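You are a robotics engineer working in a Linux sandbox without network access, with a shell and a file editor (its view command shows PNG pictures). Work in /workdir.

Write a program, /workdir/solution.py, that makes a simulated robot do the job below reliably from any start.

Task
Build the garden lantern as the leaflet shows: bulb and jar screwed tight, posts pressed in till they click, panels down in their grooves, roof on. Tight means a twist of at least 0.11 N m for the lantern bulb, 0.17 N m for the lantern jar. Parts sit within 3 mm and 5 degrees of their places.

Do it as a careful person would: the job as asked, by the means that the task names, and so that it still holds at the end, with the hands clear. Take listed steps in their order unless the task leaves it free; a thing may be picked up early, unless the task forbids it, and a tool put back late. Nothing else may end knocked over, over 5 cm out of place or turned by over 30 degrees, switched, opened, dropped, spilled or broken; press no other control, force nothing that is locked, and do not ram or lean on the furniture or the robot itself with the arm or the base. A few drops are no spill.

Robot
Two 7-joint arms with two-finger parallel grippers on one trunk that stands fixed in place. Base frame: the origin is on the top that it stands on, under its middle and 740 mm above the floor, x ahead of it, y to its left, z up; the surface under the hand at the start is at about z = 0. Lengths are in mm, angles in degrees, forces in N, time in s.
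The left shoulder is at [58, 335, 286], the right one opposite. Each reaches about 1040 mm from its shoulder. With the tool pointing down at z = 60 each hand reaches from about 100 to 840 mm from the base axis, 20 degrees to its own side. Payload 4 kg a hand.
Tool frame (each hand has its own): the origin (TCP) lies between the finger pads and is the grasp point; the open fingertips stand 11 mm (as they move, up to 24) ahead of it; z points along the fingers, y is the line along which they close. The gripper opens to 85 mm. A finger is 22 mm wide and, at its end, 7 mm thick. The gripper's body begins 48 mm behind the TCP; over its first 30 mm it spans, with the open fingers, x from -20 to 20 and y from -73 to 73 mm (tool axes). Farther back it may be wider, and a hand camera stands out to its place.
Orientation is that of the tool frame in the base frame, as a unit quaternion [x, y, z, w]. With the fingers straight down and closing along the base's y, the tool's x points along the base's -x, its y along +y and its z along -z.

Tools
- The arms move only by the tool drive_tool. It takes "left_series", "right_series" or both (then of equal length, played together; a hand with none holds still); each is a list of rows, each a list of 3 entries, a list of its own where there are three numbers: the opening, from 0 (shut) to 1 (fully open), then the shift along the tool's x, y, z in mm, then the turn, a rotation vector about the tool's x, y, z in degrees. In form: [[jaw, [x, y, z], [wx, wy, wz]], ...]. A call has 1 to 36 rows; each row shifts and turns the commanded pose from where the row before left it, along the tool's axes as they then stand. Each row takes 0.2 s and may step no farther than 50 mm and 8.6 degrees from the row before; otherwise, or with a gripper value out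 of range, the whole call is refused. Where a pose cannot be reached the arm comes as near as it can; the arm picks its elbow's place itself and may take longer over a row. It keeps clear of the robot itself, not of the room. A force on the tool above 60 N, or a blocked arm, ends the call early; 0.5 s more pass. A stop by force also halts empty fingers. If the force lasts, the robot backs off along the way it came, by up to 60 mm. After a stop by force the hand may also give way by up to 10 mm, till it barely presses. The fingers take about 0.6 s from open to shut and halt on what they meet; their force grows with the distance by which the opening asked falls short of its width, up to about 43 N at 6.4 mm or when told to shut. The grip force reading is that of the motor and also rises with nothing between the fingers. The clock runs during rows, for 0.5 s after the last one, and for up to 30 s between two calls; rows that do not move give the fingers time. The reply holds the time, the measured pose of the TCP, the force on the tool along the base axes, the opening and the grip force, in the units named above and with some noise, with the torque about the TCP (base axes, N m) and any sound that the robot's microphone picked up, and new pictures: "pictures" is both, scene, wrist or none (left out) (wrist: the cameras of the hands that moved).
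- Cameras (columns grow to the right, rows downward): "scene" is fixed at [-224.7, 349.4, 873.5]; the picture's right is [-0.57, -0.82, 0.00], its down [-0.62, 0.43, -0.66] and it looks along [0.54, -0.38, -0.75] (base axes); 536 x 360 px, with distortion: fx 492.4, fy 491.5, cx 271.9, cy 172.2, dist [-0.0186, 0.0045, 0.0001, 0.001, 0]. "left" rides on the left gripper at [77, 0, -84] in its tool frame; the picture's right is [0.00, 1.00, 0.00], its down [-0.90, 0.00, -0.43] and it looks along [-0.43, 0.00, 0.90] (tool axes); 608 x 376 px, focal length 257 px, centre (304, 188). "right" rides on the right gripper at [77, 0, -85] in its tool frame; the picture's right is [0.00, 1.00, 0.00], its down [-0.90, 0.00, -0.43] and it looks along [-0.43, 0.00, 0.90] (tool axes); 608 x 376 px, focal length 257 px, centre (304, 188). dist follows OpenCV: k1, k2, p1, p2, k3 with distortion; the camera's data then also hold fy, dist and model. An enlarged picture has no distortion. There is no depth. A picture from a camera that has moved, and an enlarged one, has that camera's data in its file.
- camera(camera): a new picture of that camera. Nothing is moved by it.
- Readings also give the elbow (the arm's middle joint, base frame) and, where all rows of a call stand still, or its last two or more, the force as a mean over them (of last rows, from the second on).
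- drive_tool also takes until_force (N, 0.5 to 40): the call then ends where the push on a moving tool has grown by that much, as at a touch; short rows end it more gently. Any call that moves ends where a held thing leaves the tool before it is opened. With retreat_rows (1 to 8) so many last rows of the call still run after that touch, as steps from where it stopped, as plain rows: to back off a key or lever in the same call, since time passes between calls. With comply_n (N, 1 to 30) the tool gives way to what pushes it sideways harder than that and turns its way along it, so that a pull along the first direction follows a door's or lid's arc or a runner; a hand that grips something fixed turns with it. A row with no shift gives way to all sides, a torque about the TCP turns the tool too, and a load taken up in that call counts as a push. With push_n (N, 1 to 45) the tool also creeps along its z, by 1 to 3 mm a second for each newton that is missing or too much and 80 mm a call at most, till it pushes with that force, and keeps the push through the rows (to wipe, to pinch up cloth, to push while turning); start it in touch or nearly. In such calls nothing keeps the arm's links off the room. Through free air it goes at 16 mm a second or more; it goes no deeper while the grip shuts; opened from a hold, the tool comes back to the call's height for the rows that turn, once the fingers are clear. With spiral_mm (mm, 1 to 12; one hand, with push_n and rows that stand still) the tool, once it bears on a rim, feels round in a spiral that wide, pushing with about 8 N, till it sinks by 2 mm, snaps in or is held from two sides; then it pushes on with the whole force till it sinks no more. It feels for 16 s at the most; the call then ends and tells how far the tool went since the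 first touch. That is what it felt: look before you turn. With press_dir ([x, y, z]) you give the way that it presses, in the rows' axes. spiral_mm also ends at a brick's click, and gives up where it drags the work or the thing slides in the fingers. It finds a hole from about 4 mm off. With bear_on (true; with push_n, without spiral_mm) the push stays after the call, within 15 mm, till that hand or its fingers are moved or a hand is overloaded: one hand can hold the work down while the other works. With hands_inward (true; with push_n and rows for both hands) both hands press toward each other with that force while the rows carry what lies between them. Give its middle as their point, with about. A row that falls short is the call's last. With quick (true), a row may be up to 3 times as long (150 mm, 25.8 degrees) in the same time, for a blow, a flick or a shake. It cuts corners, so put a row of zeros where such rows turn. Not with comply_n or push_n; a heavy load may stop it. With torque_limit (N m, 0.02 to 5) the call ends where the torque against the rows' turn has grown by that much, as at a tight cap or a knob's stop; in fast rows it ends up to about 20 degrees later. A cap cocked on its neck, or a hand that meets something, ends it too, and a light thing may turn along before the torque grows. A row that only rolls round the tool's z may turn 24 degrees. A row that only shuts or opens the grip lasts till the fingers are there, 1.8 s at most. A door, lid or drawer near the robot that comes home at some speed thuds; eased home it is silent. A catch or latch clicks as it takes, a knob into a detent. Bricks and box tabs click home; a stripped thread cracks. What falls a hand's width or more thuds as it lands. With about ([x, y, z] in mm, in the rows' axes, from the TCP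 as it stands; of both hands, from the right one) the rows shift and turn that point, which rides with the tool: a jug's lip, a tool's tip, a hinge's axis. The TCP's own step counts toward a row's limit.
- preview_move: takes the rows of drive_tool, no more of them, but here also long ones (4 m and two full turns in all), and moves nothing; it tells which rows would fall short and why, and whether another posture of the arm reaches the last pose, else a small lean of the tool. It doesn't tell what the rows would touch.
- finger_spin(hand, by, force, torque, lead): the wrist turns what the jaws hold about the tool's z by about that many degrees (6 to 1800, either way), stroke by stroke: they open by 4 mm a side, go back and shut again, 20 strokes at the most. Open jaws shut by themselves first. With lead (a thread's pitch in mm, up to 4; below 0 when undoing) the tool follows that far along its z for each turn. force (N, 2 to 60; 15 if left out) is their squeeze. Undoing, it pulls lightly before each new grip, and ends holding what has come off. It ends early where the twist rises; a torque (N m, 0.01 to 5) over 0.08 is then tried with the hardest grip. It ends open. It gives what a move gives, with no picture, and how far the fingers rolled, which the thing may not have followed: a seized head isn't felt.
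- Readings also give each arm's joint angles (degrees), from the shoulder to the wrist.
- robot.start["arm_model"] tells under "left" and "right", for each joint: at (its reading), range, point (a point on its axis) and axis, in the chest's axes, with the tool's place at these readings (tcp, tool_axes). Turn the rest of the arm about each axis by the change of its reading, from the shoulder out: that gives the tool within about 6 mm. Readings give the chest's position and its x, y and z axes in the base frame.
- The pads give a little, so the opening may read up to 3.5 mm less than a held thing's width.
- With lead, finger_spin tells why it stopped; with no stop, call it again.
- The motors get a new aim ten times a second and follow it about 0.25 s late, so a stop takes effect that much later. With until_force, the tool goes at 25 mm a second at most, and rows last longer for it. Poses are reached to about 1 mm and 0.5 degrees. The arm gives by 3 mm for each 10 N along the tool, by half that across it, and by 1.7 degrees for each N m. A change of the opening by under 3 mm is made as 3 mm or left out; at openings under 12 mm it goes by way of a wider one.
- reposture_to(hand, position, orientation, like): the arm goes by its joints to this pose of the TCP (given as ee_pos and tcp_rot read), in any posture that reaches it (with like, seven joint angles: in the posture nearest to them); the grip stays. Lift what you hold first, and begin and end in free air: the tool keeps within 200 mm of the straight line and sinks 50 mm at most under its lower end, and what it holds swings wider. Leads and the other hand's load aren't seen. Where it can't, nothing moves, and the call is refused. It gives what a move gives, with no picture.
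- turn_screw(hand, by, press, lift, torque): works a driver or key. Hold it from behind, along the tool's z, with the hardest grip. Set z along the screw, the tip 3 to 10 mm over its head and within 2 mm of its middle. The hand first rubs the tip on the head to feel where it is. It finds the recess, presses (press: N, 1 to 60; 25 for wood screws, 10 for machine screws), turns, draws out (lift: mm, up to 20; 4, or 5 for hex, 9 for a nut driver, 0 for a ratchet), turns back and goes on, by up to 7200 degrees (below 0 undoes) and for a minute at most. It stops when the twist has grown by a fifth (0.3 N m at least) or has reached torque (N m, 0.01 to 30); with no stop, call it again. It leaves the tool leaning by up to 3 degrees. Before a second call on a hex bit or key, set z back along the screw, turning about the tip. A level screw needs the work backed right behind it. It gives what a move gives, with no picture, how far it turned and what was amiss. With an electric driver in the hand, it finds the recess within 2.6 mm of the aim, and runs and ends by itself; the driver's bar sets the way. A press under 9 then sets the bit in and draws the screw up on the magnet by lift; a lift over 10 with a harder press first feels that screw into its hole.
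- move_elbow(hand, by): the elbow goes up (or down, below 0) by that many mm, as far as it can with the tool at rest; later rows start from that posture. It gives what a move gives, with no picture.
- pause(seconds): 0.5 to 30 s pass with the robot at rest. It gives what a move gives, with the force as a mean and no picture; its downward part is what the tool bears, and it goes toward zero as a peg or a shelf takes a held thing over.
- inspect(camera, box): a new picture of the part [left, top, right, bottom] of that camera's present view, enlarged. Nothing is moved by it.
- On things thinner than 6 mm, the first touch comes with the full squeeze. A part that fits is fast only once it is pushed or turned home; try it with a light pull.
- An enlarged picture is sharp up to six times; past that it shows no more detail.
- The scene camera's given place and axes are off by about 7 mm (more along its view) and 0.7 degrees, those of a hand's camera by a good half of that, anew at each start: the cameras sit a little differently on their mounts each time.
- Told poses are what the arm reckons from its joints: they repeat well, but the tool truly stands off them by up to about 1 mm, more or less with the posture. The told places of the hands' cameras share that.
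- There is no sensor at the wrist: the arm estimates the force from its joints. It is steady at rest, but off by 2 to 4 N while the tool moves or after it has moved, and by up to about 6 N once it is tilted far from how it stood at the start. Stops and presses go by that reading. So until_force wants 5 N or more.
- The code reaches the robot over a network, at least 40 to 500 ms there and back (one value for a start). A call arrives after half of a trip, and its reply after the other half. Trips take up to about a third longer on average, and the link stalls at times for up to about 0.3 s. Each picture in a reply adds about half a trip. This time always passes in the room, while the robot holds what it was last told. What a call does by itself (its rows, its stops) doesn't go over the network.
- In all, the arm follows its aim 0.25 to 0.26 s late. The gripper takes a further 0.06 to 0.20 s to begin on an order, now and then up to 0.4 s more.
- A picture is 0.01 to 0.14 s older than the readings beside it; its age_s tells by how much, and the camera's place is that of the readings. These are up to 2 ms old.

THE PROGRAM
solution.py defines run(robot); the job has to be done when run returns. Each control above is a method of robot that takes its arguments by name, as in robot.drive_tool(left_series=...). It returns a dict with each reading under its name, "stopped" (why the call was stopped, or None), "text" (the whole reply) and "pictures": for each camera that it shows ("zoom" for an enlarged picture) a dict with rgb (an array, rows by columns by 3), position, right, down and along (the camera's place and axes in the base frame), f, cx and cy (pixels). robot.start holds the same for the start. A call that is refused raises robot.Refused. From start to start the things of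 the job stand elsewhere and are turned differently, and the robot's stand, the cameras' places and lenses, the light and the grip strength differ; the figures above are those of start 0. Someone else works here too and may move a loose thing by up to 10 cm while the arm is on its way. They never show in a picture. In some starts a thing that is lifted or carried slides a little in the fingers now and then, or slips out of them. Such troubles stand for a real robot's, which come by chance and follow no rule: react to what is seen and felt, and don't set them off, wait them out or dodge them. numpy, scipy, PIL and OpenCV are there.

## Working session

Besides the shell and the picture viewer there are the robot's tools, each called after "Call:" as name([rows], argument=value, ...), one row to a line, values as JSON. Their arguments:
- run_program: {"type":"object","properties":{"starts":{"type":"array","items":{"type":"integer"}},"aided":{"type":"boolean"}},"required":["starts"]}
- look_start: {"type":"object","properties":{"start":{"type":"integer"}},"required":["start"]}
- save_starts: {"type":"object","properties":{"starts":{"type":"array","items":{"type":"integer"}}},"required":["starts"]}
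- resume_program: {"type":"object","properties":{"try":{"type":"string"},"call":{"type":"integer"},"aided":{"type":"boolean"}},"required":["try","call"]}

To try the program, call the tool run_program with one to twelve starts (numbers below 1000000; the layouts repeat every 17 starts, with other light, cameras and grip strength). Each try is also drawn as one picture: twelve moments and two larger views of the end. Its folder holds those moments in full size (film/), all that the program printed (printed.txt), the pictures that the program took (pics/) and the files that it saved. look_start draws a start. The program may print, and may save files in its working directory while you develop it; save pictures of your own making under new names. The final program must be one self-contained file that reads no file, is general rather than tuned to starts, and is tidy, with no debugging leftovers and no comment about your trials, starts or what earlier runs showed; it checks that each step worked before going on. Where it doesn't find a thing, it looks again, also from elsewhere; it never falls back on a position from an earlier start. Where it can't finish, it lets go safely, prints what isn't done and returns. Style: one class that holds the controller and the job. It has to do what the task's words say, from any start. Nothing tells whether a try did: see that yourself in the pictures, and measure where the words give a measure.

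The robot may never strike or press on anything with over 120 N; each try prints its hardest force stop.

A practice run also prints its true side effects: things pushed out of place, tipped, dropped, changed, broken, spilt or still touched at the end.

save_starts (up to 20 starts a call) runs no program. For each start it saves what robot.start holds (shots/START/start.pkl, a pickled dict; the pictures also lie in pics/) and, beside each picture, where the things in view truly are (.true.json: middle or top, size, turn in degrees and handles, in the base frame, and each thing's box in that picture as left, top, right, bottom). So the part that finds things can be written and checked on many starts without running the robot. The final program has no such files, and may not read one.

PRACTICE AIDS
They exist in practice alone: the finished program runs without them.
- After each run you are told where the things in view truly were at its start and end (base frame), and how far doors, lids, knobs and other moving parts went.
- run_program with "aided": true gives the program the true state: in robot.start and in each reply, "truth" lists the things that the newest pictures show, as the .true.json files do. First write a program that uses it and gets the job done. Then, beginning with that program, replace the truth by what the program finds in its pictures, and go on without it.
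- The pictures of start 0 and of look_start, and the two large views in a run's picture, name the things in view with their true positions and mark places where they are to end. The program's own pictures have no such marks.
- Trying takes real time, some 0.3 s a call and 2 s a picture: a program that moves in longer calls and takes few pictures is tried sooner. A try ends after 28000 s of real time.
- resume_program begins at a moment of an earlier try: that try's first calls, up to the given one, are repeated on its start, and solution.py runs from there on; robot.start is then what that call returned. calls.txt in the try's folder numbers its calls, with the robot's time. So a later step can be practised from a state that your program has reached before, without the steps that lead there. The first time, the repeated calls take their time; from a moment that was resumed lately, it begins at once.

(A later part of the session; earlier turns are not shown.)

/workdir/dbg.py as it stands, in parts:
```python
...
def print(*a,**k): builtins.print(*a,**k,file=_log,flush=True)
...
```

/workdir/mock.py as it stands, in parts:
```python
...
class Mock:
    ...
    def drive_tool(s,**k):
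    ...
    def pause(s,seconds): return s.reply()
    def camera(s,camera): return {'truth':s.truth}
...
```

View /workdir/v/end.png

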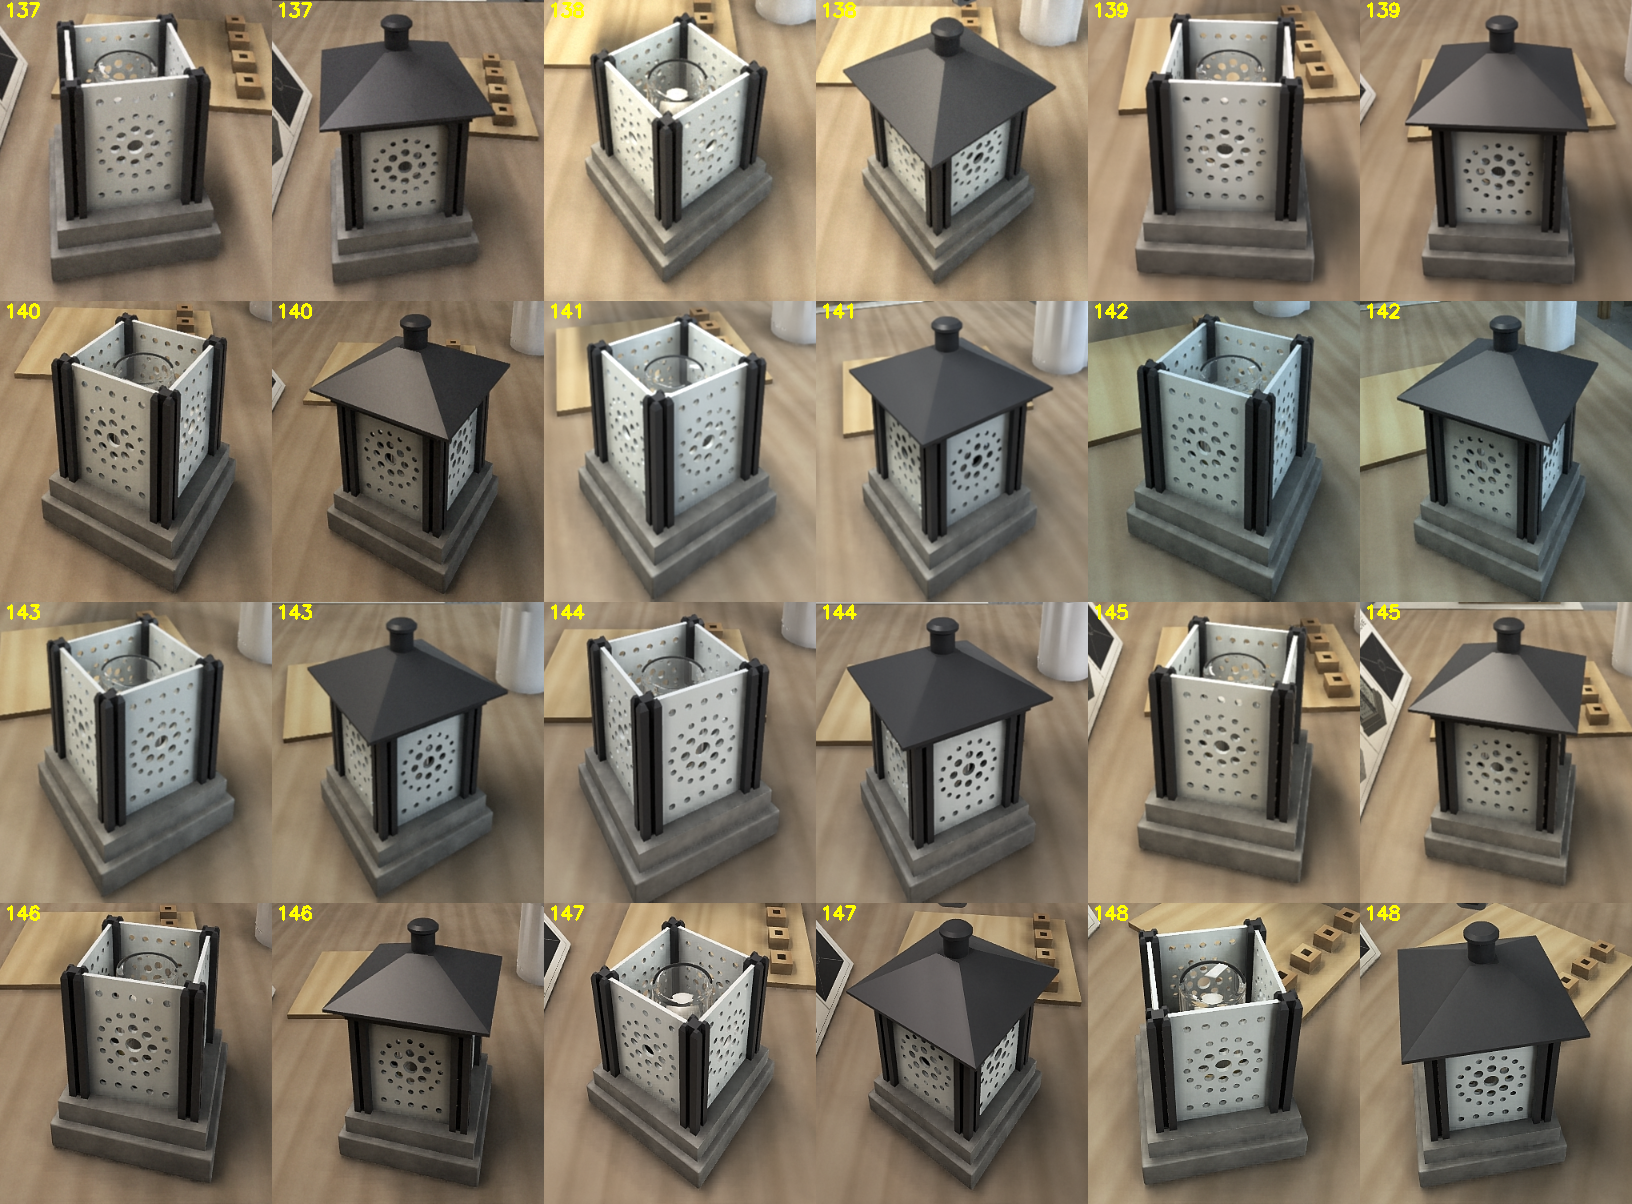

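```bash
cd /workdir && cmp solution.py final_050.py && echo same && wc -l solution.py && grep -n "def screw" -A75 solution.py | head -150
```

```text
same
1496 solution.py
1369:    def screw(self, hand, kind, seat):
1370-        """Runs a part down its thread, then tightens it under a push that keeps the plinth from turning along."""
1371-        grip, fitting = GRIPS[kind], FITTINGS[kind]
1372-        height = SHAPES[kind].high[2] - grip.depth + self.fingertip(grip.width) + fitting.rest
1373-        pose = self.reach_down(hand, apply(self.plinth.pose @ seat, Z * height), grip.depth + 20)
1374-        self.grip(hand, grip.width + 14)
1375-        self.line(hand, pose, step=4, until_force=10)
1376-        for _ in range(4):
1377-            self.call("finger_spin", hand=hand, by=900, force=20, torque=0.1, lead=3)
1378-            self.aim[hand], self.opening[hand] = self.pose(hand), self.width(hand)
1379-            balks = 0
1380-            for _ in range(6):
1381-                if abs(self.grip(hand, 0) - grip.width) > 3:
1382-                    self.grip(hand, grip.width + 14)
1383-                    raise RuntimeError(f"the {kind} is not felt in its place")
1384-                before = self.pose(hand)
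1385-                stop = self.line(hand, *[self.aim[hand]] * 5, self.aim[hand] @ turn(Z, 15), angle=0.5, rest=0,
1386-                                 push_n=20, torque_limit=fitting.twist)
1387-                turned = gap(before, self.pose(hand))[1]
1388-                self.grip(hand, grip.width + 14)
1389-                balks = balks + 1 if stop and "torque" in stop and turned < 4 else 0
1390-                if balks == 2:
1391-                    self.rise(hand, grip.depth + 30, step=10)
1392-                    return
1393-        raise RuntimeError(f"the {kind} does not get tight")
1394-
1395-    def feel(self, hand, point, start, push=6):
1396-        """Presses with shut fingers on what is at a point, from start mm up; returns its height over the point."""
1397-        pose = self.reach_down(hand, point + Z * self.fingertip(0), start)
1398-        self.grip(hand, 0)
1399-        if self.line(hand, shift(z=-8) @ pose, step=2, until_force=6):
1400-            self.push_down(hand, push if self.pose(hand)[2, 3] < pose[2, 3] + 8 else 6)
1401-        height = self.pose(hand)[2, 3] - pose[2, 3]
1402-        self.rise(hand, 70, step=15)
1403-        return height
1404-
1405-    def press(self, hand, kind, seat, start=40):
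1406-        """Presses a part home; returns how far it then stands above its seat."""
1407-        top = apply(self.plinth.pose @ seat, Z * (SHAPES[kind].high[2] + self.level[hand]))
1408-        return self.feel(hand, top, start, FITTINGS[kind].push)
1409-
1410-    # ---------------------------------------------------------------- the job
1411-
1412-    def holder(self):
1413-        return next((hand for hand in HANDS if self.held[hand]), None)
1414-
1415-    def look_again(self):
1416-        """Finds all things anew."""
1417-        self.scan()
1418-        self.find_plinth(*range(self.done, self.done + 1 + (self.has_hovered and not self.holder())))
1419-        loose = [kind for kind, _ in STEPS[self.done + bool(self.holder()):]]
1420-        self.find_parts({kind: loose.count(kind) for kind in COUNTS})
1421-
1422-    def fetch(self, kind):
1423-        """Gets a part into a hand, held from its top, and returns that hand. Attempts vary the part and the hand."""
1424-        if not self.holder():
1425-            parts = self.all_of(kind)
1426-            if not parts:
1427-                raise RuntimeError(f"no {kind} is seen")
1428-            thing = parts[self.attempt % len(parts)]
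1429-            self.pick(self.hands_for(thing)[self.attempt % 3 == 2], thing)
1430-        if self.held[self.holder()].in_hand[2, 2] > -0.7:
1431-            self.hand_over(self.holder())
1432-        return self.holder()
1433-
1434-    def add_part(self):
1435-        """Does the next step, from whatever state an earlier attempt has left."""
1436-        kind, seat = STEPS[self.done]
1437-        hand, is_seated = HANDS[self.attempt % 2], False
1438-        if self.attempt and not (self.holder() and self.attempt % 2):
1439-            self.look_again()
1440-        if self.has_hovered and not self.holder():
1441-            self.watch(OTHER[hand])
1442-            self.locate_plinth(OTHER[hand])
1443-            is_seated = -3 < self.press(hand, kind, seat, FITTINGS[kind].hover) < FITTINGS[kind].rest + 3
1444-        if not is_seated:
```

```bash
cd /workdir && ls runs | tail -30 && grep -h -i "tighten" runs/049_start*/log.txt | head -60; ls runs/050_start137*; cat dbg.py; cat build.sh final.sh
```

```text
047_start126
047_start127
047_start128
047_start129
047_start130
047_start131
047_start132
047_start133
047_start134
047_start135
047_start136
048_start130
049_start115
049_start118
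049_start121
049_start123
049_start130
049_start134
050_start137
050_start138
050_start139
050_start140
050_start141
050_start142
050_start143
050_start144
050_start145
050_start146
050_start147
050_start148
tighten bulb 4.0 [-0.03, -0.06, 0.2] True
tighten bulb 14.5 [-0.2, -0.14, 0.22] False
tighten bulb 0.7 [-0.07, -0.24, -0.03] True
tighten bulb 0.6 [-0.15, -0.21, 0.08] True
tighten jar 2.1 [-0.14, -0.26, 0.09] True
tighten jar 14.2 [-0.62, -0.12, 0.24] False
tighten jar 1.5 [-0.47, 0.09, -0.05] True
tighten jar 0.6 [-0.46, 0.06, 0.05] True
tighten bulb 1.8 [0.18, -0.18, 0.09] True
tighten bulb 4.3 [0.23, -0.15, 0.2] True
tighten bulb 6.3 [-0.06, -0.03, 0.21] True
tighten bulb 0.3 [0.09, -0.03, 0.22] True
tighten bulb 0.1 [0.03, 0.04, 0.22] True
tighten jar 14.4 [0.09, 0.39, 0.36] False
tighten jar 1.0 [0.14, 0.05, 0.05] True
tighten jar 1.0 [0.38, 0.13, 0.2] True
tighten bulb 2.8 [0.05, -0.14, 0.02] True
tighten bulb 6.2 [-0.22, -0.16, 0.08] True
tighten bulb 1.2 [-0.21, -0.05, 0.18] True
tighten bulb 2.8 [-0.22, 0.0, 0.1] True
tighten jar 14.2 [0.3, 0.11, -0.15] True
tighten jar 3.1 [0.4, 0.07, -0.14] True
tighten jar 1.7 [0.33, 0.09, 0.05] True
tighten bulb 14.9 [0.17, -0.17, 0.25] False
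tighten bulb 0.3 [0.11, -0.1, 0.04] True
tighten bulb 0.2 [0.09, -0.18, 0.31] True
tighten jar 14.5 [0.27, 0.3, 0.24] False
tighten jar 0.8 [-0.1, 0.38, -0.06] True
tighten jar 0.6 [-0.03, 0.29, 0.0] True
tighten bulb 8.9 [0.0, -0.22, 0.1] True
tighten bulb 6.5 [-0.02, -0.24, 0.21] True
tighten bulb 0.4 [0.06, -0.14, 0.23] True
tighten bulb 0.1 [0.07, -0.09, 0.15] True
tighten jar 9.8 [0.09, -0.42, -0.04] True
tighten jar 2.7 [0.2, -0.36, -0.1] True
tighten jar 2.8 [0.15, -0.22, 0.02] True
tighten bulb 14.3 [0.01, 0.46, 0.29] False
tighten bulb 0.1 [0.07, 0.08, 0.06] True
tighten bulb 0.3 [0.11, 0.22, 0.08] True
tighten jar 9.4 [0.18, 0.15, 0.34] True
tighten jar 9.4 [0.04, 0.1, 0.09] True
tighten jar 0.7 [0.19, 0.1, 0.07] True
tighten jar 0.2 [0.08, 0.02, 0.09] True
calls.txt
film
film.png
pics
printed.txt
solution.py

import pickle,time
np.set_printoptions(suppress=True,precision=2,linewidth=170)
_pic=LanternBuilder.picture
def _picture(self,hand,box):
    v=_pic(self,hand,box); self.npic=getattr(self,'npic',0)+1
    d=dict(vars(v)); d['rgb']=v.rgb.round().astype(np.uint8)
    d.update(mount=dict(self.mount),offset=dict(self.offset),shapes=dict(plinth=self.shapes['plinth']),things=[(t.kind,self.place_of(t)) for t in self.things],clock=self.now['clock'])
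    pickle.dump(d,open('v%03d.pkl'%self.npic,'wb')); v.n=self.npic
    return v
LanternBuilder.picture=_picture
def P(T): return '%s z%s x%s'%(T[:3,3].round(1),(T[:3,2]*57.3).round(1),round(float(np.degrees(np.arctan2(T[1,0],T[0,0]))),1))
def truth(b):
    out={}
    for c in('scene','left','right'):
        for t in b.robot.camera(camera=c)['truth']: out[(t['name'],tuple(t['centre']))]=t
    return list(out.values())
import builtins,os
_log=open('log.txt','a') if os.path.exists('printed.txt') else None
def print(*a,**k): builtins.print(*a,**k,file=_log,flush=True)
def brief(b,h,tag=''):
    skip=('clock','left_','right_','chest','left joints','right joints')
    extra=[l for l in b.now['text'].split('\n') if not l.startswith(skip)]
    print(tag,'t',b.now['clock'],'p',b.pose(h)[:3,3].round(1),'F',b.force(h),'T',b.now[h+'_torque'],'w',b.width(h),'j7',b.joints(h)[6],'|',' / '.join(extra).replace('the commanded pose','cp')[:230])
def save(b,name):
    d={k:v for k,v in vars(b).items() if k not in('robot','survey','dbg')}; d['now']={k:v for k,v in b.now.items() if k!='pictures'}
    pickle.dump((d,b.start),open(name+'.ck','wb'))
def restore(robot,path):
    d,start=pickle.load(open('/workdir/runs/'+path+'.ck','rb'))
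    b=LanternBuilder.__new__(LanternBuilder); vars(b).update(d); b.robot=robot; b.start=start; b.survey=[]; b.now.update(robot.start); b.npic=0
    return b
def tru(b,h,name,goal):
    if 'truth' not in b.start: return
    ts=b.robot.camera(camera=h).get('truth',[]); pl=[t for t in ts if 'plinth' in t['name']]
    ts=[t for t in ts if t['name'].endswith(name)]
    if ts:
        t=max(ts,key=lambda t:t['centre'][2]); print('   TRUE off',(t['centre']-goal[:3,3]).round(1),'tilt',t['tilt'],'plinth off',[(p['centre']-b.plinth.pose[:3,3])[:2].round(1) for p in pl])
def checkpoint(b):
    b.call('pause',seconds=.5); save(b,'step%d'%b.done)
#!/bin/bash
# usage: build.sh tail.py  -> solution.py with debugging lines kept
cd /workdir; cat src/[a-y]_*.py "$@" > solution.py; python -m py_compile solution.py
#!/bin/bash
cd /workdir; cat src/[a-z]_*.py | grep -v '#DBG' > solution.py; python -m py_compile solution.py
```

```bash
cd /workdir && grep -n -i "finger_spin\|torque_limit" runs/050_start137/calls.txt | cut -c1-260; echo; sed -n 1,5p runs/050_start137/calls.txt | cut -c1-260; grep -n "FITTINGS = " -B6 -A10 solution.py; grep -n "GRIPS = " -B6 -A10 solution.py; grep -n "    def line" -A45 solution.py; grep -n "    def grip" -A15 solution.py; grep -n "    def call" -A25 solution.py
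```

```text
106:106 310.3 s finger_spin
173:173 499.8 s finger_spin

1 1.3 s drive_tool
2 2.9 s drive_tool
3 7.1 s drive_tool
4 9.3 s drive_tool
5 9.6 s inspect
204-COUNTS = {"roof": 1, "post": 4, "panel": 4, "bulb": 1, "jar": 1}
205-SLOTS = {"racks": ("panel", [shift(x, 45, 65) @ turn(Z, 90) for x in (-90, -30, 30, 90)]),
206-         "stands": ("post", [shift(-95, y, 76.5) for y in (-81, -27, 27, 81)])}
207-
208-# How a part goes in. Heights above its seat: where it is measured, where it meets the lantern, where it comes to rest.
209-# Then the step between turns that look alike, the twist that tightens it (N m) and the push on its top (N).
210:FITTINGS = {
211-    "bulb": Record(hover=35, entry=19, rest=6, step=45, twist=0.25, push=6),
212-    "jar": Record(hover=90, entry=10, rest=4, step=45, twist=0.35, push=6),
213-    "post": Record(hover=55, entry=18, rest=3, step=90, twist=None, push=45),
214-    "panel": Record(hover=160, entry=115, rest=0, step=180, twist=None, push=10),
215-    "roof": Record(hover=35, entry=11, rest=0, step=90, twist=None, push=12),
216-}
217-
218-# The leaflet's order, with each part's seat on the plinth.
219-STEPS = ([("bulb", shift(z=91)), ("jar", shift(z=96.5))] + [("post", shift(*hole + 48.5 * Z)) for hole in HOLES]
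220-         + [("panel", turn(Z, yaw) @ shift(0, 45, 102)) for yaw in range(0, 360, 90)] + [("roof", shift(z=185.7))])
187-            resting("glass", 97, 52, 10, [3, 3, 5, 1, 1, 0.01], turns=1)],
188-}
189-
190-# How a part is held. From its top: its width there, how far the fingertips reach down it, the step between rolls, and
191-# how far the hand may rake in the pads' plane. Lying: the places along it, each with its width there and how far the
192-# fingertips pass its middle, and how far the hand may lean either way.
193:GRIPS = {
194-    "bulb": Record(width=31.2, depth=32, roll=6, rake=0, lean=36, sides=((8, 31.2, 11), (6, 31.2, 7), (-25, 12.8, 8))),
195-    "jar": Record(width=51.6, depth=28, roll=15, rake=0, lean=24,
196-                  sides=((0, 51.6, 17), (-12, 51.6, 14), (6, 51.6, 13))),
197-    "post": Record(width=16, depth=34, roll=90, rake=24, lean=0, sides=((0, 16, 5.5), (-20, 16, 5.5), (15, 16, 5.5))),
198-    "panel": Record(width=3, depth=48, roll=180, rake=36, lean=0, sides=((0, 81.2, -0.5), (-20, 81.2, -0.5))),
199-    "roof": Record(width=27.5, depth=19, roll=30, rake=12, lean=0, sides=()),
200-}
201-
202-# The least score of a fit that counts.
203-LEAST_SCORE = {"plinth": 0.45, "bulb": 0.32, "jar": 0.5, "post": 0.58, "panel": 0.66, "roof": 0.5}
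514:    def line(self, hand, *poses, step=35.0, angle=7.0, rest=2, **options):
515-        """Straight moves through poses, then rows at rest; returns why the move was stopped, or None."""
516-        rows = self.rows(hand, poses + poses[-1:] * rest, step, angle)
517-        for first in range(0, len(rows), 36):
518-            self.call("drive_tool", **{hand + "_series": rows[first:first + 36]}, **options)
519-            if self.now["stopped"]:
520-                break
521-        far, turned = gap(self.pose(hand), poses[-1])
522-        on_course = not self.now["stopped"] and not {"push_n", "comply_n"} & set(options) and far < 15 and turned < 4
523-        self.aim[hand] = poses[-1] if on_course else self.pose(hand)
524-        return self.now["stopped"]
525-
526-    def settle(self, hand, pose):
527-        """Moves gently to a pose near by and makes up for what the arm falls short."""
528-        for _ in range(2):
529-            self.line(hand, pose, step=8, angle=3)
530-            self.aim[hand] = self.pose(hand)
531-
532-    def rise(self, hand, height, **options):
533-        return self.line(hand, shift(z=height) @ self.aim[hand], **options)
534-
535-    def push_down(self, hand, force, **options):
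536-        self.line(hand, self.aim[hand], rest=18, push_n=force, press_dir=(-self.aim[hand][2, :3]).tolist(), **options)
537-
538-    def grip(self, hand, opening):
539-        self.opening[hand] = float(np.clip(opening, 0, FULL_OPEN))
540-        self.line(hand, self.aim[hand], rest=1)
541-        return self.width(hand)
542-
543-    # ---------------------------------------------------------------- pictures
544-
545-    def picture(self, hand, box):
546-        """An enlarged picture of a box of a hand's camera, with all that is needed to measure in it."""
547-        shot = self.robot.inspect(camera=hand, box=[int(round(edge)) for edge in box])["pictures"]["zoom"]
548-        tool = frame(self.squint[hand] + self.now[hand + "_ee_pos"], shot["along"], shot["right"])
549-        tool[:3, :3] = tool[:3, :3] @ CAMERA[:3, :3].T
550-        robot = []
551-        for each in HANDS:
552-            arm = self.arm_balls(*self.forward(each, self.joints(each)[None])[:2])[0, :4 if each == hand else None]
553-            balls = self.hand_balls(self.width(each))
554-            robot += [np.c_[arm, np.full(len(arm), 50)], np.c_[apply(self.pose(each), balls[:, :3]), balls[:, 3] + 2]]
555-        return Record(hand=hand, tool=tool, f=shot["f"], centre=np.array([shot["cx"], shot["cy"]]) - 0.5,
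556-                      rgb=cv2.GaussianBlur(shot["rgb"].astype(np.float32), (0, 0), 0.7), robot=np.vstack(robot))
557-
558-    def picture_of(self, hand, thing, margin=12):
559-        """An enlarged picture that just holds a thing and a margin in mm round it."""
538:    def grip(self, hand, opening):
539-        self.opening[hand] = float(np.clip(opening, 0, FULL_OPEN))
540-        self.line(hand, self.aim[hand], rest=1)
541-        return self.width(hand)
542-
543-    # ---------------------------------------------------------------- pictures
544-
545-    def picture(self, hand, box):
546-        """An enlarged picture of a box of a hand's camera, with all that is needed to measure in it."""
547-        shot = self.robot.inspect(camera=hand, box=[int(round(edge)) for edge in box])["pictures"]["zoom"]
548-        tool = frame(self.squint[hand] + self.now[hand + "_ee_pos"], shot["along"], shot["right"])
549-        tool[:3, :3] = tool[:3, :3] @ CAMERA[:3, :3].T
550-        robot = []
551-        for each in HANDS:
552-            arm = self.arm_balls(*self.forward(each, self.joints(each)[None])[:2])[0, :4 if each == hand else None]
553-            balls = self.hand_balls(self.width(each))
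255:    def call(self, control, **arguments):
256-        reply = getattr(self.robot, control)(**arguments)
257-        self.now.update(reply)
258-        self.clicks += any(sound in reply["text"].partition("heard:")[2] for sound in ("snap", "click"))
259-        for hand, thing in self.held.items():
260-            if thing and self.width(hand) < thing.width / 2:
261-                self.held[hand] = None
262-                self.forget(thing)
263-                raise RuntimeError(f"the {thing.kind} has left the {hand} hand")
264-        return reply
265-
266-    def pose(self, hand):
267-        pose = shift(*self.offset[hand] + self.now[hand + "_ee_pos"])
268-        pose[:3, :3] = Rotation.from_quat(self.now[hand + "_tcp_rot"]).as_matrix()
269-        return pose
270-
271-    def joints(self, hand):
272-        return np.array(self.now[hand + "_joint angles"], float)
273-
274-    def width(self, hand):
275-        return float(self.now[hand + "_grip_width"])
276-
277-    def force(self, hand):
278-        return np.array(self.now[hand + "_contact_force"], float)
279-
280-    # ---------------------------------------------------------------- arm model
```

```bash
cd /workdir && sed -n 1444,1496p solution.py; ls; ls src
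```

```text
        if not is_seated:
            self.shapes["plinth"], self.has_hovered = lantern(self.done), False
            hand = self.fetch(kind)
            self.insert(hand, seat)
        self.check_seat(hand, kind, seat)
        if FITTINGS[kind].twist:
            self.screw(hand, kind, seat)
        if abs(self.press(hand, kind, seat)) > 2.5:
            raise RuntimeError(f"the {kind} is not felt at its height")
        if kind == "post" and not self.clicks:
            raise RuntimeError("the post has not clicked")
        self.done, self.clicks, self.has_hovered = self.done + 1, 0, False

    def persist(self, attempts, action, *arguments):
        """Tries an action till it works; after each failure the hands go up clear of things."""
        for attempt in range(attempts):
            self.attempt = attempt
            try:
                action(*arguments)
                return True
            except (RuntimeError, ValueError, cv2.error, self.robot.Refused) as trouble:
                print(f"At {self.now['clock']:.0f} s: {trouble}.")
                self.back_off()
        return False

    def back_off(self):
        for hand in HANDS:
            self.aim[hand] = self.pose(hand)
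            with suppress(RuntimeError, self.robot.Refused):
                self.rise(hand, max(0, 230 - self.aim[hand][2, 3]), step=5, until_force=25)

    def put_down(self, hand):
        """Sets a held part on a free spot of the table."""
        spots = grid(np.arange(250, 600, 30), SIDE[hand] * np.arange(-100, 560, 30), [10])
        options = [(abs(spot[1]) / 2 - room, [frame(spot + Z * z, -Z, self.aim[hand][:3, 0]) for z in (280, 0)])
                   for spot, room in zip(spots, np.minimum(self.distance(spots, table=False), 120) * 10)]
        self.line(hand, self.travel_to_best(hand, options)[1][1], step=4, until_force=7)
        self.let_go(hand)

    def build(self):
        is_going = self.persist(4, self.look_round)
        while is_going and self.done < len(STEPS):
            is_going = self.persist(12, self.add_part)
        if self.holder():
            self.persist(1, self.put_down, self.holder())
        for hand in HANDS:
            self.persist(2, self.park, hand)
        undone = ", ".join(kind for kind, _ in STEPS[self.done:])
        print(f"Not done: {undone}." if undone else "The lantern is built.")


def run(robot):
    LanternBuilder(robot).build()
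__pycache__
build.sh
cal0.pkl
cal0.py
cal8.pkl
calset.pkl
dbg.py
dv.py
e1.py
e10.py
e11.py
e12.py
e2.py
e3.py
e4.py
e5.py
e6.py
e7.py
e8.py
e9.py
ed.py
exlib.py
final.sh
final_043.py
final_047.py
final_050.py
kin0.py
lg.sh
meas.py
mock.py
mockjob.py
mont.py
off.py
p1.py
p2.py
p3.py
p4.py
pc.py
pics
pv.py
runs
s134.pkl
shots
show_truth.py
sm.py
sm2.sh
solution.py
src
src_018
src_035
src_043
src_046
src_047
src_050
start0
t1.py
t10.py
t11.py
t12.py
t13.py
t14.py
t15.py
t16.py
t17.py
t18.py
t19.py
t2.py
t20.py
t21.py
t22.py
t23.py
t24.py
t25.py
t26.py
t27.py
t28.py
t29.py
t3.py
t4.py
t5.py
t6.py
t7.py
t8.py
t9.py
v
a_head.py
b_shapes.py
c_arm.py
d_vision.py
e_find.py
f_look.py
g_grasp.py
h_job.py
z_run.py
```

```bash
cd /workdir && cmp solution.py final_050.py && echo same; for s in 137 138 139 140; do echo == $s; grep -n "finger_spin" -A16 runs/050_start$s/calls.txt | cut -d- -f2 | cut -c1-40 | tr '\n' '|'; echo; done; for s in 115 118 121 123 130 134; do echo == $s; grep tighten runs/049_start$s/log.txt; grep "finger_spin" -A18 runs/049_start$s/calls.txt | sed 's/drive_tool/d/' | tr '\n' '|'; echo; ls runs/049_start$s/*.ck 2>/dev/null | tr '\n' ' '; done
```

```text
same
== 137
106:106 310.3 s finger_spin|107 311.9 s drive_tool|108 322.5 s drive_tool|109 324.4 s drive_tool|110 326.2 s drive_tool|111 330.1 s drive_tool|112 331.5 s drive_tool|113 333.6 s drive_tool|114 335.9 s drive_tool|115 337.5 s drive_tool|116 340.1 s drive_tool|117 344.3 s drive_tool|118 345.9 s drive_tool|119 351.5 s drive_tool|120 356.1 s drive_tool|121 358.3 s drive_tool|122 363.7 s drive_tool||173:173 499.8 s finger_spin|174 501.9 s drive_tool|175 512.4 s drive_tool|176 513.8 s drive_tool|177 515.9 s drive_tool|178 523.7 s drive_tool|179 525.3 s drive_tool|180 527.4 s drive_tool|181 529.8 s drive_tool|182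 531.2 s drive_tool|183 533.1 s drive_tool|184 535.5 s drive_tool|185 536.9 s drive_tool|186 539.3 s drive_tool|187 543.5 s drive_tool|188 545.3 s drive_tool|189 550.6 s drive_tool|
== 138
238:238 611.6 s finger_spin|239 613.0 s drive_tool|240 618.6 s drive_tool|241 620.0 s drive_tool|242 621.7 s drive_tool|243 629.0 s drive_tool|244 630.6 s drive_tool|245 632.2 s drive_tool|246 634.7 s drive_tool|247 636.3 s drive_tool|248 637.9 s drive_tool|249 640.4 s drive_tool|250 641.8 s drive_tool|251 644.5 s drive_tool|252 646.2 s drive_tool|253 647.8 s drive_tool|254 653.2 s drive_tool||316:316 806.8 s finger_spin|317 808.9 s drive_tool|318 820.0 s drive_tool|319 822.0 s drive_tool|320 824.0 s drive_tool|321 829.5 s drive_tool|322 830.9 s drive_tool|323 832.8 s drive_tool|324 835.3 s drive_tool|325 836.9 s drive_tool|326 839.0 s drive_tool|327 841.5 s drive_tool|328 843.1 s drive_tool|329 845.5 s drive_tool|330 847.3 s drive_tool|331 849.1 s drive_tool|332 854.2 s drive_tool|
== 139
108:108 313.9 s finger_spin|109 315.8 s drive_tool|110 327.2 s drive_tool|111 328.7 s drive_tool|112 330.1 s drive_tool|113 332.8 s drive_tool|114 334.1 s drive_tool|115 335.5 s drive_tool|116 337.9 s drive_tool|117 339.4 s drive_tool|118 342.0 s drive_tool|119 343.8 s drive_tool|120 345.3 s drive_tool|121 350.6 s drive_tool|122 355.1 s drive_tool|123 357.3 s drive_tool|124 362.4 s drive_tool||173:173 479.3 s finger_spin|174 481.6 s drive_tool|175 493.1 s drive_tool|176 494.9 s drive_tool|177 496.9 s drive_tool|178 502.3 s drive_tool|179 503.8 s drive_tool|180 505.9 s drive_tool|181 508.3 s drive_tool|182 509.6 s drive_tool|183 511.7 s drive_tool|184 514.1 s drive_tool|185 515.8 s drive_tool|186 518.2 s drive_tool|187 522.3 s drive_tool|188 524.1 s drive_tool|189 529.3 s drive_tool|
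== 140
122:122 361.2 s finger_spin|123 362.8 s drive_tool|124 366.4 s drive_tool|125 367.8 s drive_tool|126 369.4 s drive_tool|127 380.0 s drive_tool|128 381.6 s drive_tool|129 383.2 s drive_tool|130 385.6 s drive_tool|131 387.0 s drive_tool|132 388.6 s drive_tool|133 390.9 s drive_tool|134 392.3 s drive_tool|135 394.9 s drive_tool|136 396.7 s drive_tool|137 398.5 s drive_tool|138 404.0 s drive_tool||176:176 499.4 s finger_spin|177 501.0 s drive_tool|178 508.0 s drive_tool|179 509.4 s drive_tool|180 511.2 s drive_tool|181 517.7 s drive_tool|182 519.1 s drive_tool|183 521.0 s drive_tool|184 526.8 s drive_tool|185 528.4 s drive_tool|186 530.7 s drive_tool|187 533.1 s drive_tool|188 534.5 s drive_tool|189 536.1 s drive_tool|190 538.5 s drive_tool|191 540.1 s drive_tool|192 542.5 s drive_tool|
== 115
tighten bulb 4.0 [-0.03, -0.06, 0.2] True
tighten bulb 14.5 [-0.2, -0.14, 0.22] False
tighten bulb 0.7 [-0.07, -0.24, -0.03] True
tighten bulb 0.6 [-0.15, -0.21, 0.08] True
tighten jar 2.1 [-0.14, -0.26, 0.09] True
tighten jar 14.2 [-0.62, -0.12, 0.24] False
tighten jar 1.5 [-0.47, 0.09, -0.05] True
tighten jar 0.6 [-0.46, 0.06, 0.05] True
108 294.8 s finger_spin|109 296.6 s d|110 301.3 s d|111 302.6 s d|112 304.1 s d|113 313.9 s d|114 315.8 s d|115 317.1 s d|116 319.7 s d|117 321.2 s d|118 322.5 s d|119 324.9 s d|120 326.2 s d|121 328.6 s d|122 332.7 s d|123 334.2 s d|124 339.4 s d|125 343.9 s d|126 346.0 s d|--|178 463.2 s finger_spin|179 465.2 s d|180 468.5 s d|181 469.8 s d|182 471.7 s d|183 483.8 s d|184 485.5 s d|185 487.5 s d|186 490.3 s d|187 491.6 s d|188 493.1 s d|189 496.0 s d|190 497.3 s d|191 499.6 s d|192 503.7 s d|193 505.4 s d|194 510.4 s d|195 515.0 s d|196 517.1 s d|
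runs/049_start115/step0.ck runs/049_start115/step1.ck runs/049_start115/step10.ck runs/049_start115/step11.ck runs/049_start115/step2.ck runs/049_start115/step3.ck runs/049_start115/step4.ck runs/049_start115/step5.ck runs/049_start115/step6.ck runs/049_start115/step7.ck runs/049_start115/step8.ck runs/049_start115/step9.ck == 118
tighten bulb 1.8 [0.18, -0.18, 0.09] True
tighten bulb 4.3 [0.23, -0.15, 0.2] True
tighten bulb 6.3 [-0.06, -0.03, 0.21] True
tighten bulb 0.3 [0.09, -0.03, 0.22] True
tighten bulb 0.1 [0.03, 0.04, 0.22] True
tighten jar 14.4 [0.09, 0.39, 0.36] False
tighten jar 1.0 [0.14, 0.05, 0.05] True
tighten jar 1.0 [0.38, 0.13, 0.2] True
118 312.8 s finger_spin|119 314.2 s d|120 317.5 s d|121 318.7 s d|122 320.2 s d|123 325.1 s d|124 326.6 s d|125 328.0 s d|126 333.9 s d|127 335.4 s d|128 336.8 s d|129 339.1 s d|130 340.3 s d|131 341.7 s d|132 344.0 s d|133 345.2 s d|134 347.6 s d|135 351.6 s d|136 353.1 s d|--|197 516.7 s finger_spin|198 518.1 s d|199 529.8 s d|200 531.8 s d|201 533.6 s d|202 536.4 s d|203 537.6 s d|204 539.5 s d|205 542.3 s d|206 543.6 s d|207 545.8 s d|208 547.5 s d|209 548.9 s d|210 553.9 s d|211 558.4 s d|212 560.4 s d|213 561.5 s pause|214 563.5 s d|215 564.5 s d|
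runs/049_start118/step0.ck runs/049_start118/step1.ck runs/049_start118/step10.ck runs/049_start118/step11.ck runs/049_start118/step2.ck runs/049_start118/step3.ck runs/049_start118/step4.ck runs/049_start118/step5.ck runs/049_start118/step6.ck runs/049_start118/step7.ck runs/049_start118/step8.ck runs/049_start118/step9.ck == 121
tighten bulb 2.8 [0.05, -0.14, 0.02] True
tighten bulb 6.2 [-0.22, -0.16, 0.08] True
tighten bulb 1.2 [-0.21, -0.05, 0.18] True
tighten bulb 2.8 [-0.22, 0.0, 0.1] True
tighten jar 14.2 [0.3, 0.11, -0.15] True
tighten jar 3.1 [0.4, 0.07, -0.14] True
tighten jar 1.7 [0.33, 0.09, 0.05] True
128 333.1 s finger_spin|129 334.6 s d|130 339.2 s d|131 340.5 s d|132 341.8 s d|133 348.1 s d|134 349.5 s d|135 350.8 s d|136 353.4 s d|137 354.7 s d|138 355.9 s d|139 359.9 s d|140 361.4 s d|141 363.9 s d|142 365.5 s d|143 367.0 s d|144 372.1 s d|145 376.6 s d|146 378.7 s d|--|211 532.2 s finger_spin|212 533.7 s d|213 544.0 s d|214 545.4 s d|215 547.2 s d|216 552.3 s d|217 553.7 s d|218 555.5 s d|219 559.5 s d|220 561.0 s d|221 563.2 s d|222 564.9 s d|223 566.5 s d|224 571.6 s d|225 576.0 s d|226 578.1 s d|227 579.3 s pause|228 579.6 s inspect|229 583.7 s d|
runs/049_start121/step0.ck runs/049_start121/step1.ck runs/049_start121/step10.ck runs/049_start121/step11.ck runs/049_start121/step2.ck runs/049_start121/step3.ck runs/049_start121/step4.ck runs/049_start121/step5.ck runs/049_start121/step6.ck runs/049_start121/step7.ck runs/049_start121/step8.ck runs/049_start121/step9.ck == 123
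tighten bulb 14.9 [0.17, -0.17, 0.25] False
tighten bulb 0.3 [0.11, -0.1, 0.04] True
tighten bulb 0.2 [0.09, -0.18, 0.31] True
tighten jar 14.5 [0.27, 0.3, 0.24] False
tighten jar 0.8 [-0.1, 0.38, -0.06] True
tighten jar 0.6 [-0.03, 0.29, 0.0] True
124 346.1 s finger_spin|125 347.6 s d|126 357.8 s d|127 359.6 s d|128 361.1 s d|129 363.4 s d|130 364.9 s d|131 366.3 s d|132 368.6 s d|133 370.0 s d|134 372.6 s d|135 374.3 s d|136 375.9 s d|137 381.3 s d|138 385.9 s d|139 388.1 s d|140 389.3 s pause|141 394.2 s d|142 396.0 s d|--|177 476.2 s finger_spin|178 477.8 s d|179 488.7 s d|180 490.5 s d|181 492.1 s d|182 494.8 s d|183 496.3 s d|184 498.2 s d|185 500.8 s d|186 502.1 s d|187 504.5 s d|188 506.2 s d|189 507.9 s d|190 513.2 s d|191 517.7 s d|192 519.9 s d|193 521.2 s pause|194 525.0 s reposture_to|195 528.0 s reposture_to|
runs/049_start123/step0.ck runs/049_start123/step1.ck runs/049_start123/step10.ck runs/049_start123/step11.ck runs/049_start123/step2.ck runs/049_start123/step3.ck runs/049_start123/step4.ck runs/049_start123/step5.ck runs/049_start123/step6.ck runs/049_start123/step7.ck runs/049_start123/step8.ck runs/049_start123/step9.ck == 130
tighten bulb 8.9 [0.0, -0.22, 0.1] True
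tighten bulb 6.5 [-0.02, -0.24, 0.21] True
tighten bulb 0.4 [0.06, -0.14, 0.23] True
tighten bulb 0.1 [0.07, -0.09, 0.15] True
tighten jar 9.8 [0.09, -0.42, -0.04] True
tighten jar 2.7 [0.2, -0.36, -0.1] True
tighten jar 2.8 [0.15, -0.22, 0.02] True
111 290.1 s finger_spin|112 291.3 s d|113 298.4 s d|114 299.8 s d|115 301.0 s d|116 308.4 s d|117 309.5 s d|118 310.7 s d|119 313.0 s d|120 314.3 s d|121 315.7 s d|122 317.8 s d|123 319.1 s d|124 321.5 s d|125 325.4 s d|126 326.7 s d|127 331.7 s d|128 336.1 s d|129 338.1 s d|--|184 449.8 s finger_spin|185 451.7 s d|186 461.2 s d|187 462.5 s d|188 464.2 s d|189 468.1 s d|190 469.3 s d|191 471.2 s d|192 475.3 s d|193 476.5 s d|194 478.6 s d|195 482.6 s d|196 484.2 s d|197 489.2 s d|198 493.6 s d|199 495.5 s d|200 496.6 s pause|201 498.6 s d|202 499.6 s d|
runs/049_start130/step0.ck runs/049_start130/step1.ck runs/049_start130/step10.ck runs/049_start130/step11.ck runs/049_start130/step2.ck runs/049_start130/step3.ck runs/049_start130/step4.ck runs/049_start130/step5.ck runs/049_start130/step6.ck runs/049_start130/step7.ck runs/049_start130/step8.ck runs/049_start130/step9.ck == 134
tighten bulb 14.3 [0.01, 0.46, 0.29] False
tighten bulb 0.1 [0.07, 0.08, 0.06] True
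tighten bulb 0.3 [0.11, 0.22, 0.08] True
tighten jar 9.4 [0.18, 0.15, 0.34] True
tighten jar 9.4 [0.04, 0.1, 0.09] True
tighten jar 0.7 [0.19, 0.1, 0.07] True
tighten jar 0.2 [0.08, 0.02, 0.09] True
134 343.6 s finger_spin|135 345.1 s d|136 355.0 s d|137 356.6 s d|138 358.0 s d|139 359.0 s d|140 360.2 s d|141 361.6 s d|142 363.8 s d|143 365.2 s d|144 367.6 s d|145 369.1 s d|146 370.5 s d|147 375.7 s d|148 380.1 s d|149 382.1 s d|150 383.2 s pause|151 387.0 s d|152 388.8 s d|--|253 620.0 s finger_spin|254 621.7 s d|255 629.3 s d|256 630.7 s d|257 632.1 s d|258 639.0 s d|259 640.2 s d|260 641.9 s d|261 644.1 s d|262 645.3 s d|263 647.2 s d|264 649.4 s d|265 650.6 s d|266 652.8 s d|267 656.7 s d|268 658.1 s d|269 663.4 s d|270 667.8 s d|271 669.7 s d|
runs/049_start134/step0.ck runs/049_start134/step1.ck runs/049_start134/step10.ck runs/049_start134/step11.ck runs/049_start134/step2.ck runs/049_start134/step3.ck runs/049_start134/step4.ck runs/049_start134/step5.ck runs/049_start134/step6.ck runs/049_start134/step7.ck runs/049_start134/step8.ck runs/049_start134/step9.ck 
```

```bash
cd /workdir && cat > probe.py <<'EOF'
import numpy as np
def run(robot):
    s=robot.start
    hand=min(('left','right'),key=lambda h:s[h+'_ee_pos'][2])
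    w=s[hand+'_grip_width']/85
    print(hand,s[hand+'_ee_pos'],s[hand+'_grip_width'])
    def tz():
        return round(float(np.mean([robot.pause(seconds=0.5)[hand+'_torque'][2] for _ in range(5)])),3)
    def tru():
        ts=robot.camera(camera=hand).get('truth',[])
        return [(t['name'].split()[-1],t.get('turn',t.get('yaw'))) for t in ts if any(k in t['name'] for k in('plinth','jar','bulb'))]
    def go(jaw,deg,tag,**k):
        n=max(1,int(abs(deg)/0.5))
        r=robot.drive_tool(**{hand+'_series':[[jaw,[0,0,0],[0,0,0]]]*(4 if k else 1)+[[jaw,[0,0,0],[0,0,deg/n]]]*n+[[jaw,[0,0,0],[0,0,0]]]*3},**k)
        print(tag,deg,'j7',r[hand+'_joint angles'][6],'Tz',r[hand+'_torque'][2],'mean',tz(),'Fz',r[hand+'_contact_force'][2],r['stopped'])
    print(tru())
    go(w,-2,'free'); go(w,1,'free'); go(w,1,'free')
    go(0,0,'shut')
    for i in range(8):
        go(0,1.5,'turn',push_n=20,bear_on=True)
        if i%2: print(tru())
    go(w,0,'open')
EOF
cp probe.py solution.py
```

```text
(no output)
```

Call:
resume_program(try="049_start121", call=220, aided=true)

```text
start 121: the program ran to its end; ended at 669 s after 83 calls; force stops 0; side effects: none; picture: runs/051_start121/film.png
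truly, at the start (base frame, mm): lantern plinth middle [233.0, -8.0, 40.0], turned -141.0 degrees; pierced panel middle [182.0, 261.0, 65.0], turned -92.0 degrees; pierced panel middle [242.0, 259.0, 65.0], turned -92.0 degrees; pierced panel middle [302.0, 257.0, 65.0], turned -92.0 degrees; pierced panel middle [362.0, 255.0, 65.0], turned -92.0 degrees; lantern roof middle [325.0, -190.0, 45.0], turned 85.0 degrees; lantern bulb middle [168.0, 147.0, 24.0], turned -25.0 degrees; lantern jar middle [323.0, 127.0, 35.0], turned -64.0 degrees; grooved post middle [195.0, -209.0, 77.0], turned -90.0 degrees; grooved post middle [195.0, -263.0, 77.0], turned -90.0 degrees; grooved post middle [195.0, -317.0, 77.0], turned -90.0 degrees; grooved post middle [195.0, -371.0, 77.0], turned -90.0 degrees; lantern leaflet middle [560.0, -29.0, 133.0], turned -91.0 degrees; panel board middle [271.0, 213.0, 16.0], turned -92.0 degrees; post board middle [290.0, -290.0, 14.0], turned -90.0 degrees
truly, at the end (base frame, mm): lantern plinth middle [233.0, -8.0, 40.0], turned -141.0 degrees; pierced panel middle [182.0, 261.0, 65.0], turned -92.0 degrees; pierced panel middle [242.0, 259.0, 65.0], turned -92.0 degrees; pierced panel middle [302.0, 257.0, 65.0], turned -92.0 degrees; pierced panel middle [362.0, 255.0, 65.0], turned -92.0 degrees; lantern roof middle [325.0, -190.0, 45.0], turned 85.0 degrees; lantern jar middle [233.0, -8.0, 97.0], turned 7.0 degrees; grooved post middle [195.0, -209.0, 77.0], turned -90.0 degrees; grooved post middle [195.0, -263.0, 77.0], turned -90.0 degrees; grooved post middle [195.0, -317.0, 77.0], turned -90.0 degrees; grooved post middle [195.0, -371.0, 77.0], turned -90.0 degrees; panel board middle [271.0, 213.0, 16.0], turned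 -92.0 degrees; post board middle [290.0, -290.0, 14.0], turned -90.0 degrees; lantern leaflet middle [560.0, -29.0, 133.0], turned -91.0 degrees
right [232.7, -8.7, 136.1] 66.2
[('plinth', -141.0), ('bulb', -3.0), ('jar', 7.0)]
free -2 j7 -74.6 Tz -0.06 mean -0.07 Fz 0.9 None
free 1 j7 -75.3 Tz -0.1 mean -0.11 Fz 1.7 None
free 1 j7 -76.2 Tz -0.06 mean -0.06 Fz 3.2 None
shut 0 j7 -76.2 Tz -0.08 mean -0.082 Fz 3.4 None
turn 1.5 j7 -76.8 Tz 0.52 mean 0.48 Fz 19.1 None
turn 1.5 j7 -78.1 Tz 0.47 mean 0.446 Fz 18.5 None
[('plinth', -141.0), ('bulb', -3.0), ('jar', 7.0)]
turn 1.5 j7 -79.7 Tz 0.34 mean 0.314 Fz 20.0 None
turn 1.5 j7 -80.7 Tz 0.44 mean 0.426 Fz 19.7 None
[('plinth', -141.0), ('bulb', -3.0), ('jar', 7.0)]
turn 1.5 j7 -81.9 Tz 0.45 mean 0.438 Fz 19.7 None
turn 1.5 j7 -83.4 Tz 0.46 mean 0.436 Fz 19.9 None
[('plinth', -141.0), ('bulb', -3.0), ('jar', 7.0)]
turn 1.5 j7 -85.0 Tz 0.54 mean 0.526 Fz 19.6 None
turn 1.5 j7 -86.3 Tz 0.49 mean 0.482 Fz 19.4 None
[('plinth', -141.0), ('bulb', -3.0), ('jar', 7.0)]
open 0 j7 -85.7 Tz 0.22 mean 0.214 Fz -0.2 None
```

Call:
resume_program(try="049_start130", call=193, aided=true)

```text
start 130: the program ran to its end; ended at 576 s after 83 calls; force stops 0; side effects: none; picture: runs/052_start130/film.png
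truly, at the start (base frame, mm): lantern plinth middle [340.0, -50.0, 40.0], turned -37.0 degrees; pierced panel middle [229.0, 259.0, 65.0], turned -90.0 degrees; pierced panel middle [289.0, 259.0, 65.0], turned -90.0 degrees; pierced panel middle [349.0, 259.0, 65.0], turned -90.0 degrees; pierced panel middle [409.0, 259.0, 65.0], turned -90.0 degrees; lantern roof middle [347.0, -396.0, 45.0], turned -170.0 degrees; lantern bulb middle [228.0, 110.0, 24.0], turned 108.0 degrees; lantern jar middle [433.0, 37.0, 26.0], turned -85.0 degrees; grooved post middle [211.0, -226.0, 77.0], turned -97.0 degrees; grooved post middle [205.0, -279.0, 77.0], turned -97.0 degrees; grooved post middle [199.0, -333.0, 77.0], turned -97.0 degrees; grooved post middle [193.0, -387.0, 77.0], turned -97.0 degrees; lantern leaflet middle [606.0, -76.0, 133.0], turned -91.0 degrees; panel board middle [319.0, 214.0, 16.0], turned -90.0 degrees; post board middle [297.0, -317.0, 14.0], turned -97.0 degrees
truly, at the end (base frame, mm): lantern plinth middle [340.0, -50.0, 40.0], turned -37.0 degrees; pierced panel middle [229.0, 259.0, 65.0], turned -90.0 degrees; pierced panel middle [289.0, 259.0, 65.0], turned -90.0 degrees; pierced panel middle [349.0, 259.0, 65.0], turned -90.0 degrees; pierced panel middle [409.0, 259.0, 65.0], turned -90.0 degrees; lantern roof middle [347.0, -396.0, 45.0], turned -170.0 degrees; lantern jar middle [340.0, -50.0, 97.0], turned 129.0 degrees; grooved post middle [211.0, -226.0, 77.0], turned -97.0 degrees; grooved post middle [205.0, -279.0, 77.0], turned -97.0 degrees; grooved post middle [199.0, -333.0, 77.0], turned -97.0 degrees; grooved post middle [193.0, -387.0, 77.0], turned -97.0 degrees; lantern leaflet middle [606.0, -76.0, 133.0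], turned -91.0 degrees; post board middle [297.0, -317.0, 14.0], turned -97.0 degrees; panel board middle [319.0, 214.0, 16.0], turned -90.0 degrees
right [339.0, -50.5, 136.1] 66.0
[('plinth', -37.0), ('bulb', -70.0), ('jar', 133.0)]
free -2 j7 -135.1 Tz 0.05 mean 0.046 Fz 2.0 None
free 1 j7 -135.5 Tz 0.06 mean 0.062 Fz 1.7 None
free 1 j7 -136.5 Tz 0.09 mean 0.078 Fz 1.3 None
shut 0 j7 -136.5 Tz 0.09 mean 0.088 Fz 1.5 None
turn 1.5 j7 -137.2 Tz 0.37 mean 0.36 Fz 19.5 None
turn 1.5 j7 -138.3 Tz 0.36 mean 0.336 Fz 20.0 None
[('plinth', -37.0), ('bulb', -70.0), ('jar', 131.0)]
turn 1.5 j7 -139.6 Tz 0.32 mean 0.31 Fz 20.3 None
turn 1.5 j7 -140.1 Tz 0.59 mean 0.572 Fz 18.1 None
[('plinth', -37.0), ('bulb', -70.0), ('jar', 129.0)]
turn 1.5 j7 -141.2 Tz 0.55 mean 0.53 Fz 19.5 None
turn 1.5 j7 -143.0 Tz 0.46 mean 0.448 Fz 19.6 None
[('plinth', -37.0), ('bulb', -71.0), ('jar', 129.0)]
turn 1.5 j7 -144.4 Tz 0.56 mean 0.556 Fz 19.8 None
turn 1.5 j7 -145.8 Tz 0.57 mean 0.528 Fz 19.9 None
[('plinth', -37.0), ('bulb', -71.0), ('jar', 129.0)]
open 0 j7 -146.1 Tz 0.12 mean 0.124 Fz 1.2 None
```

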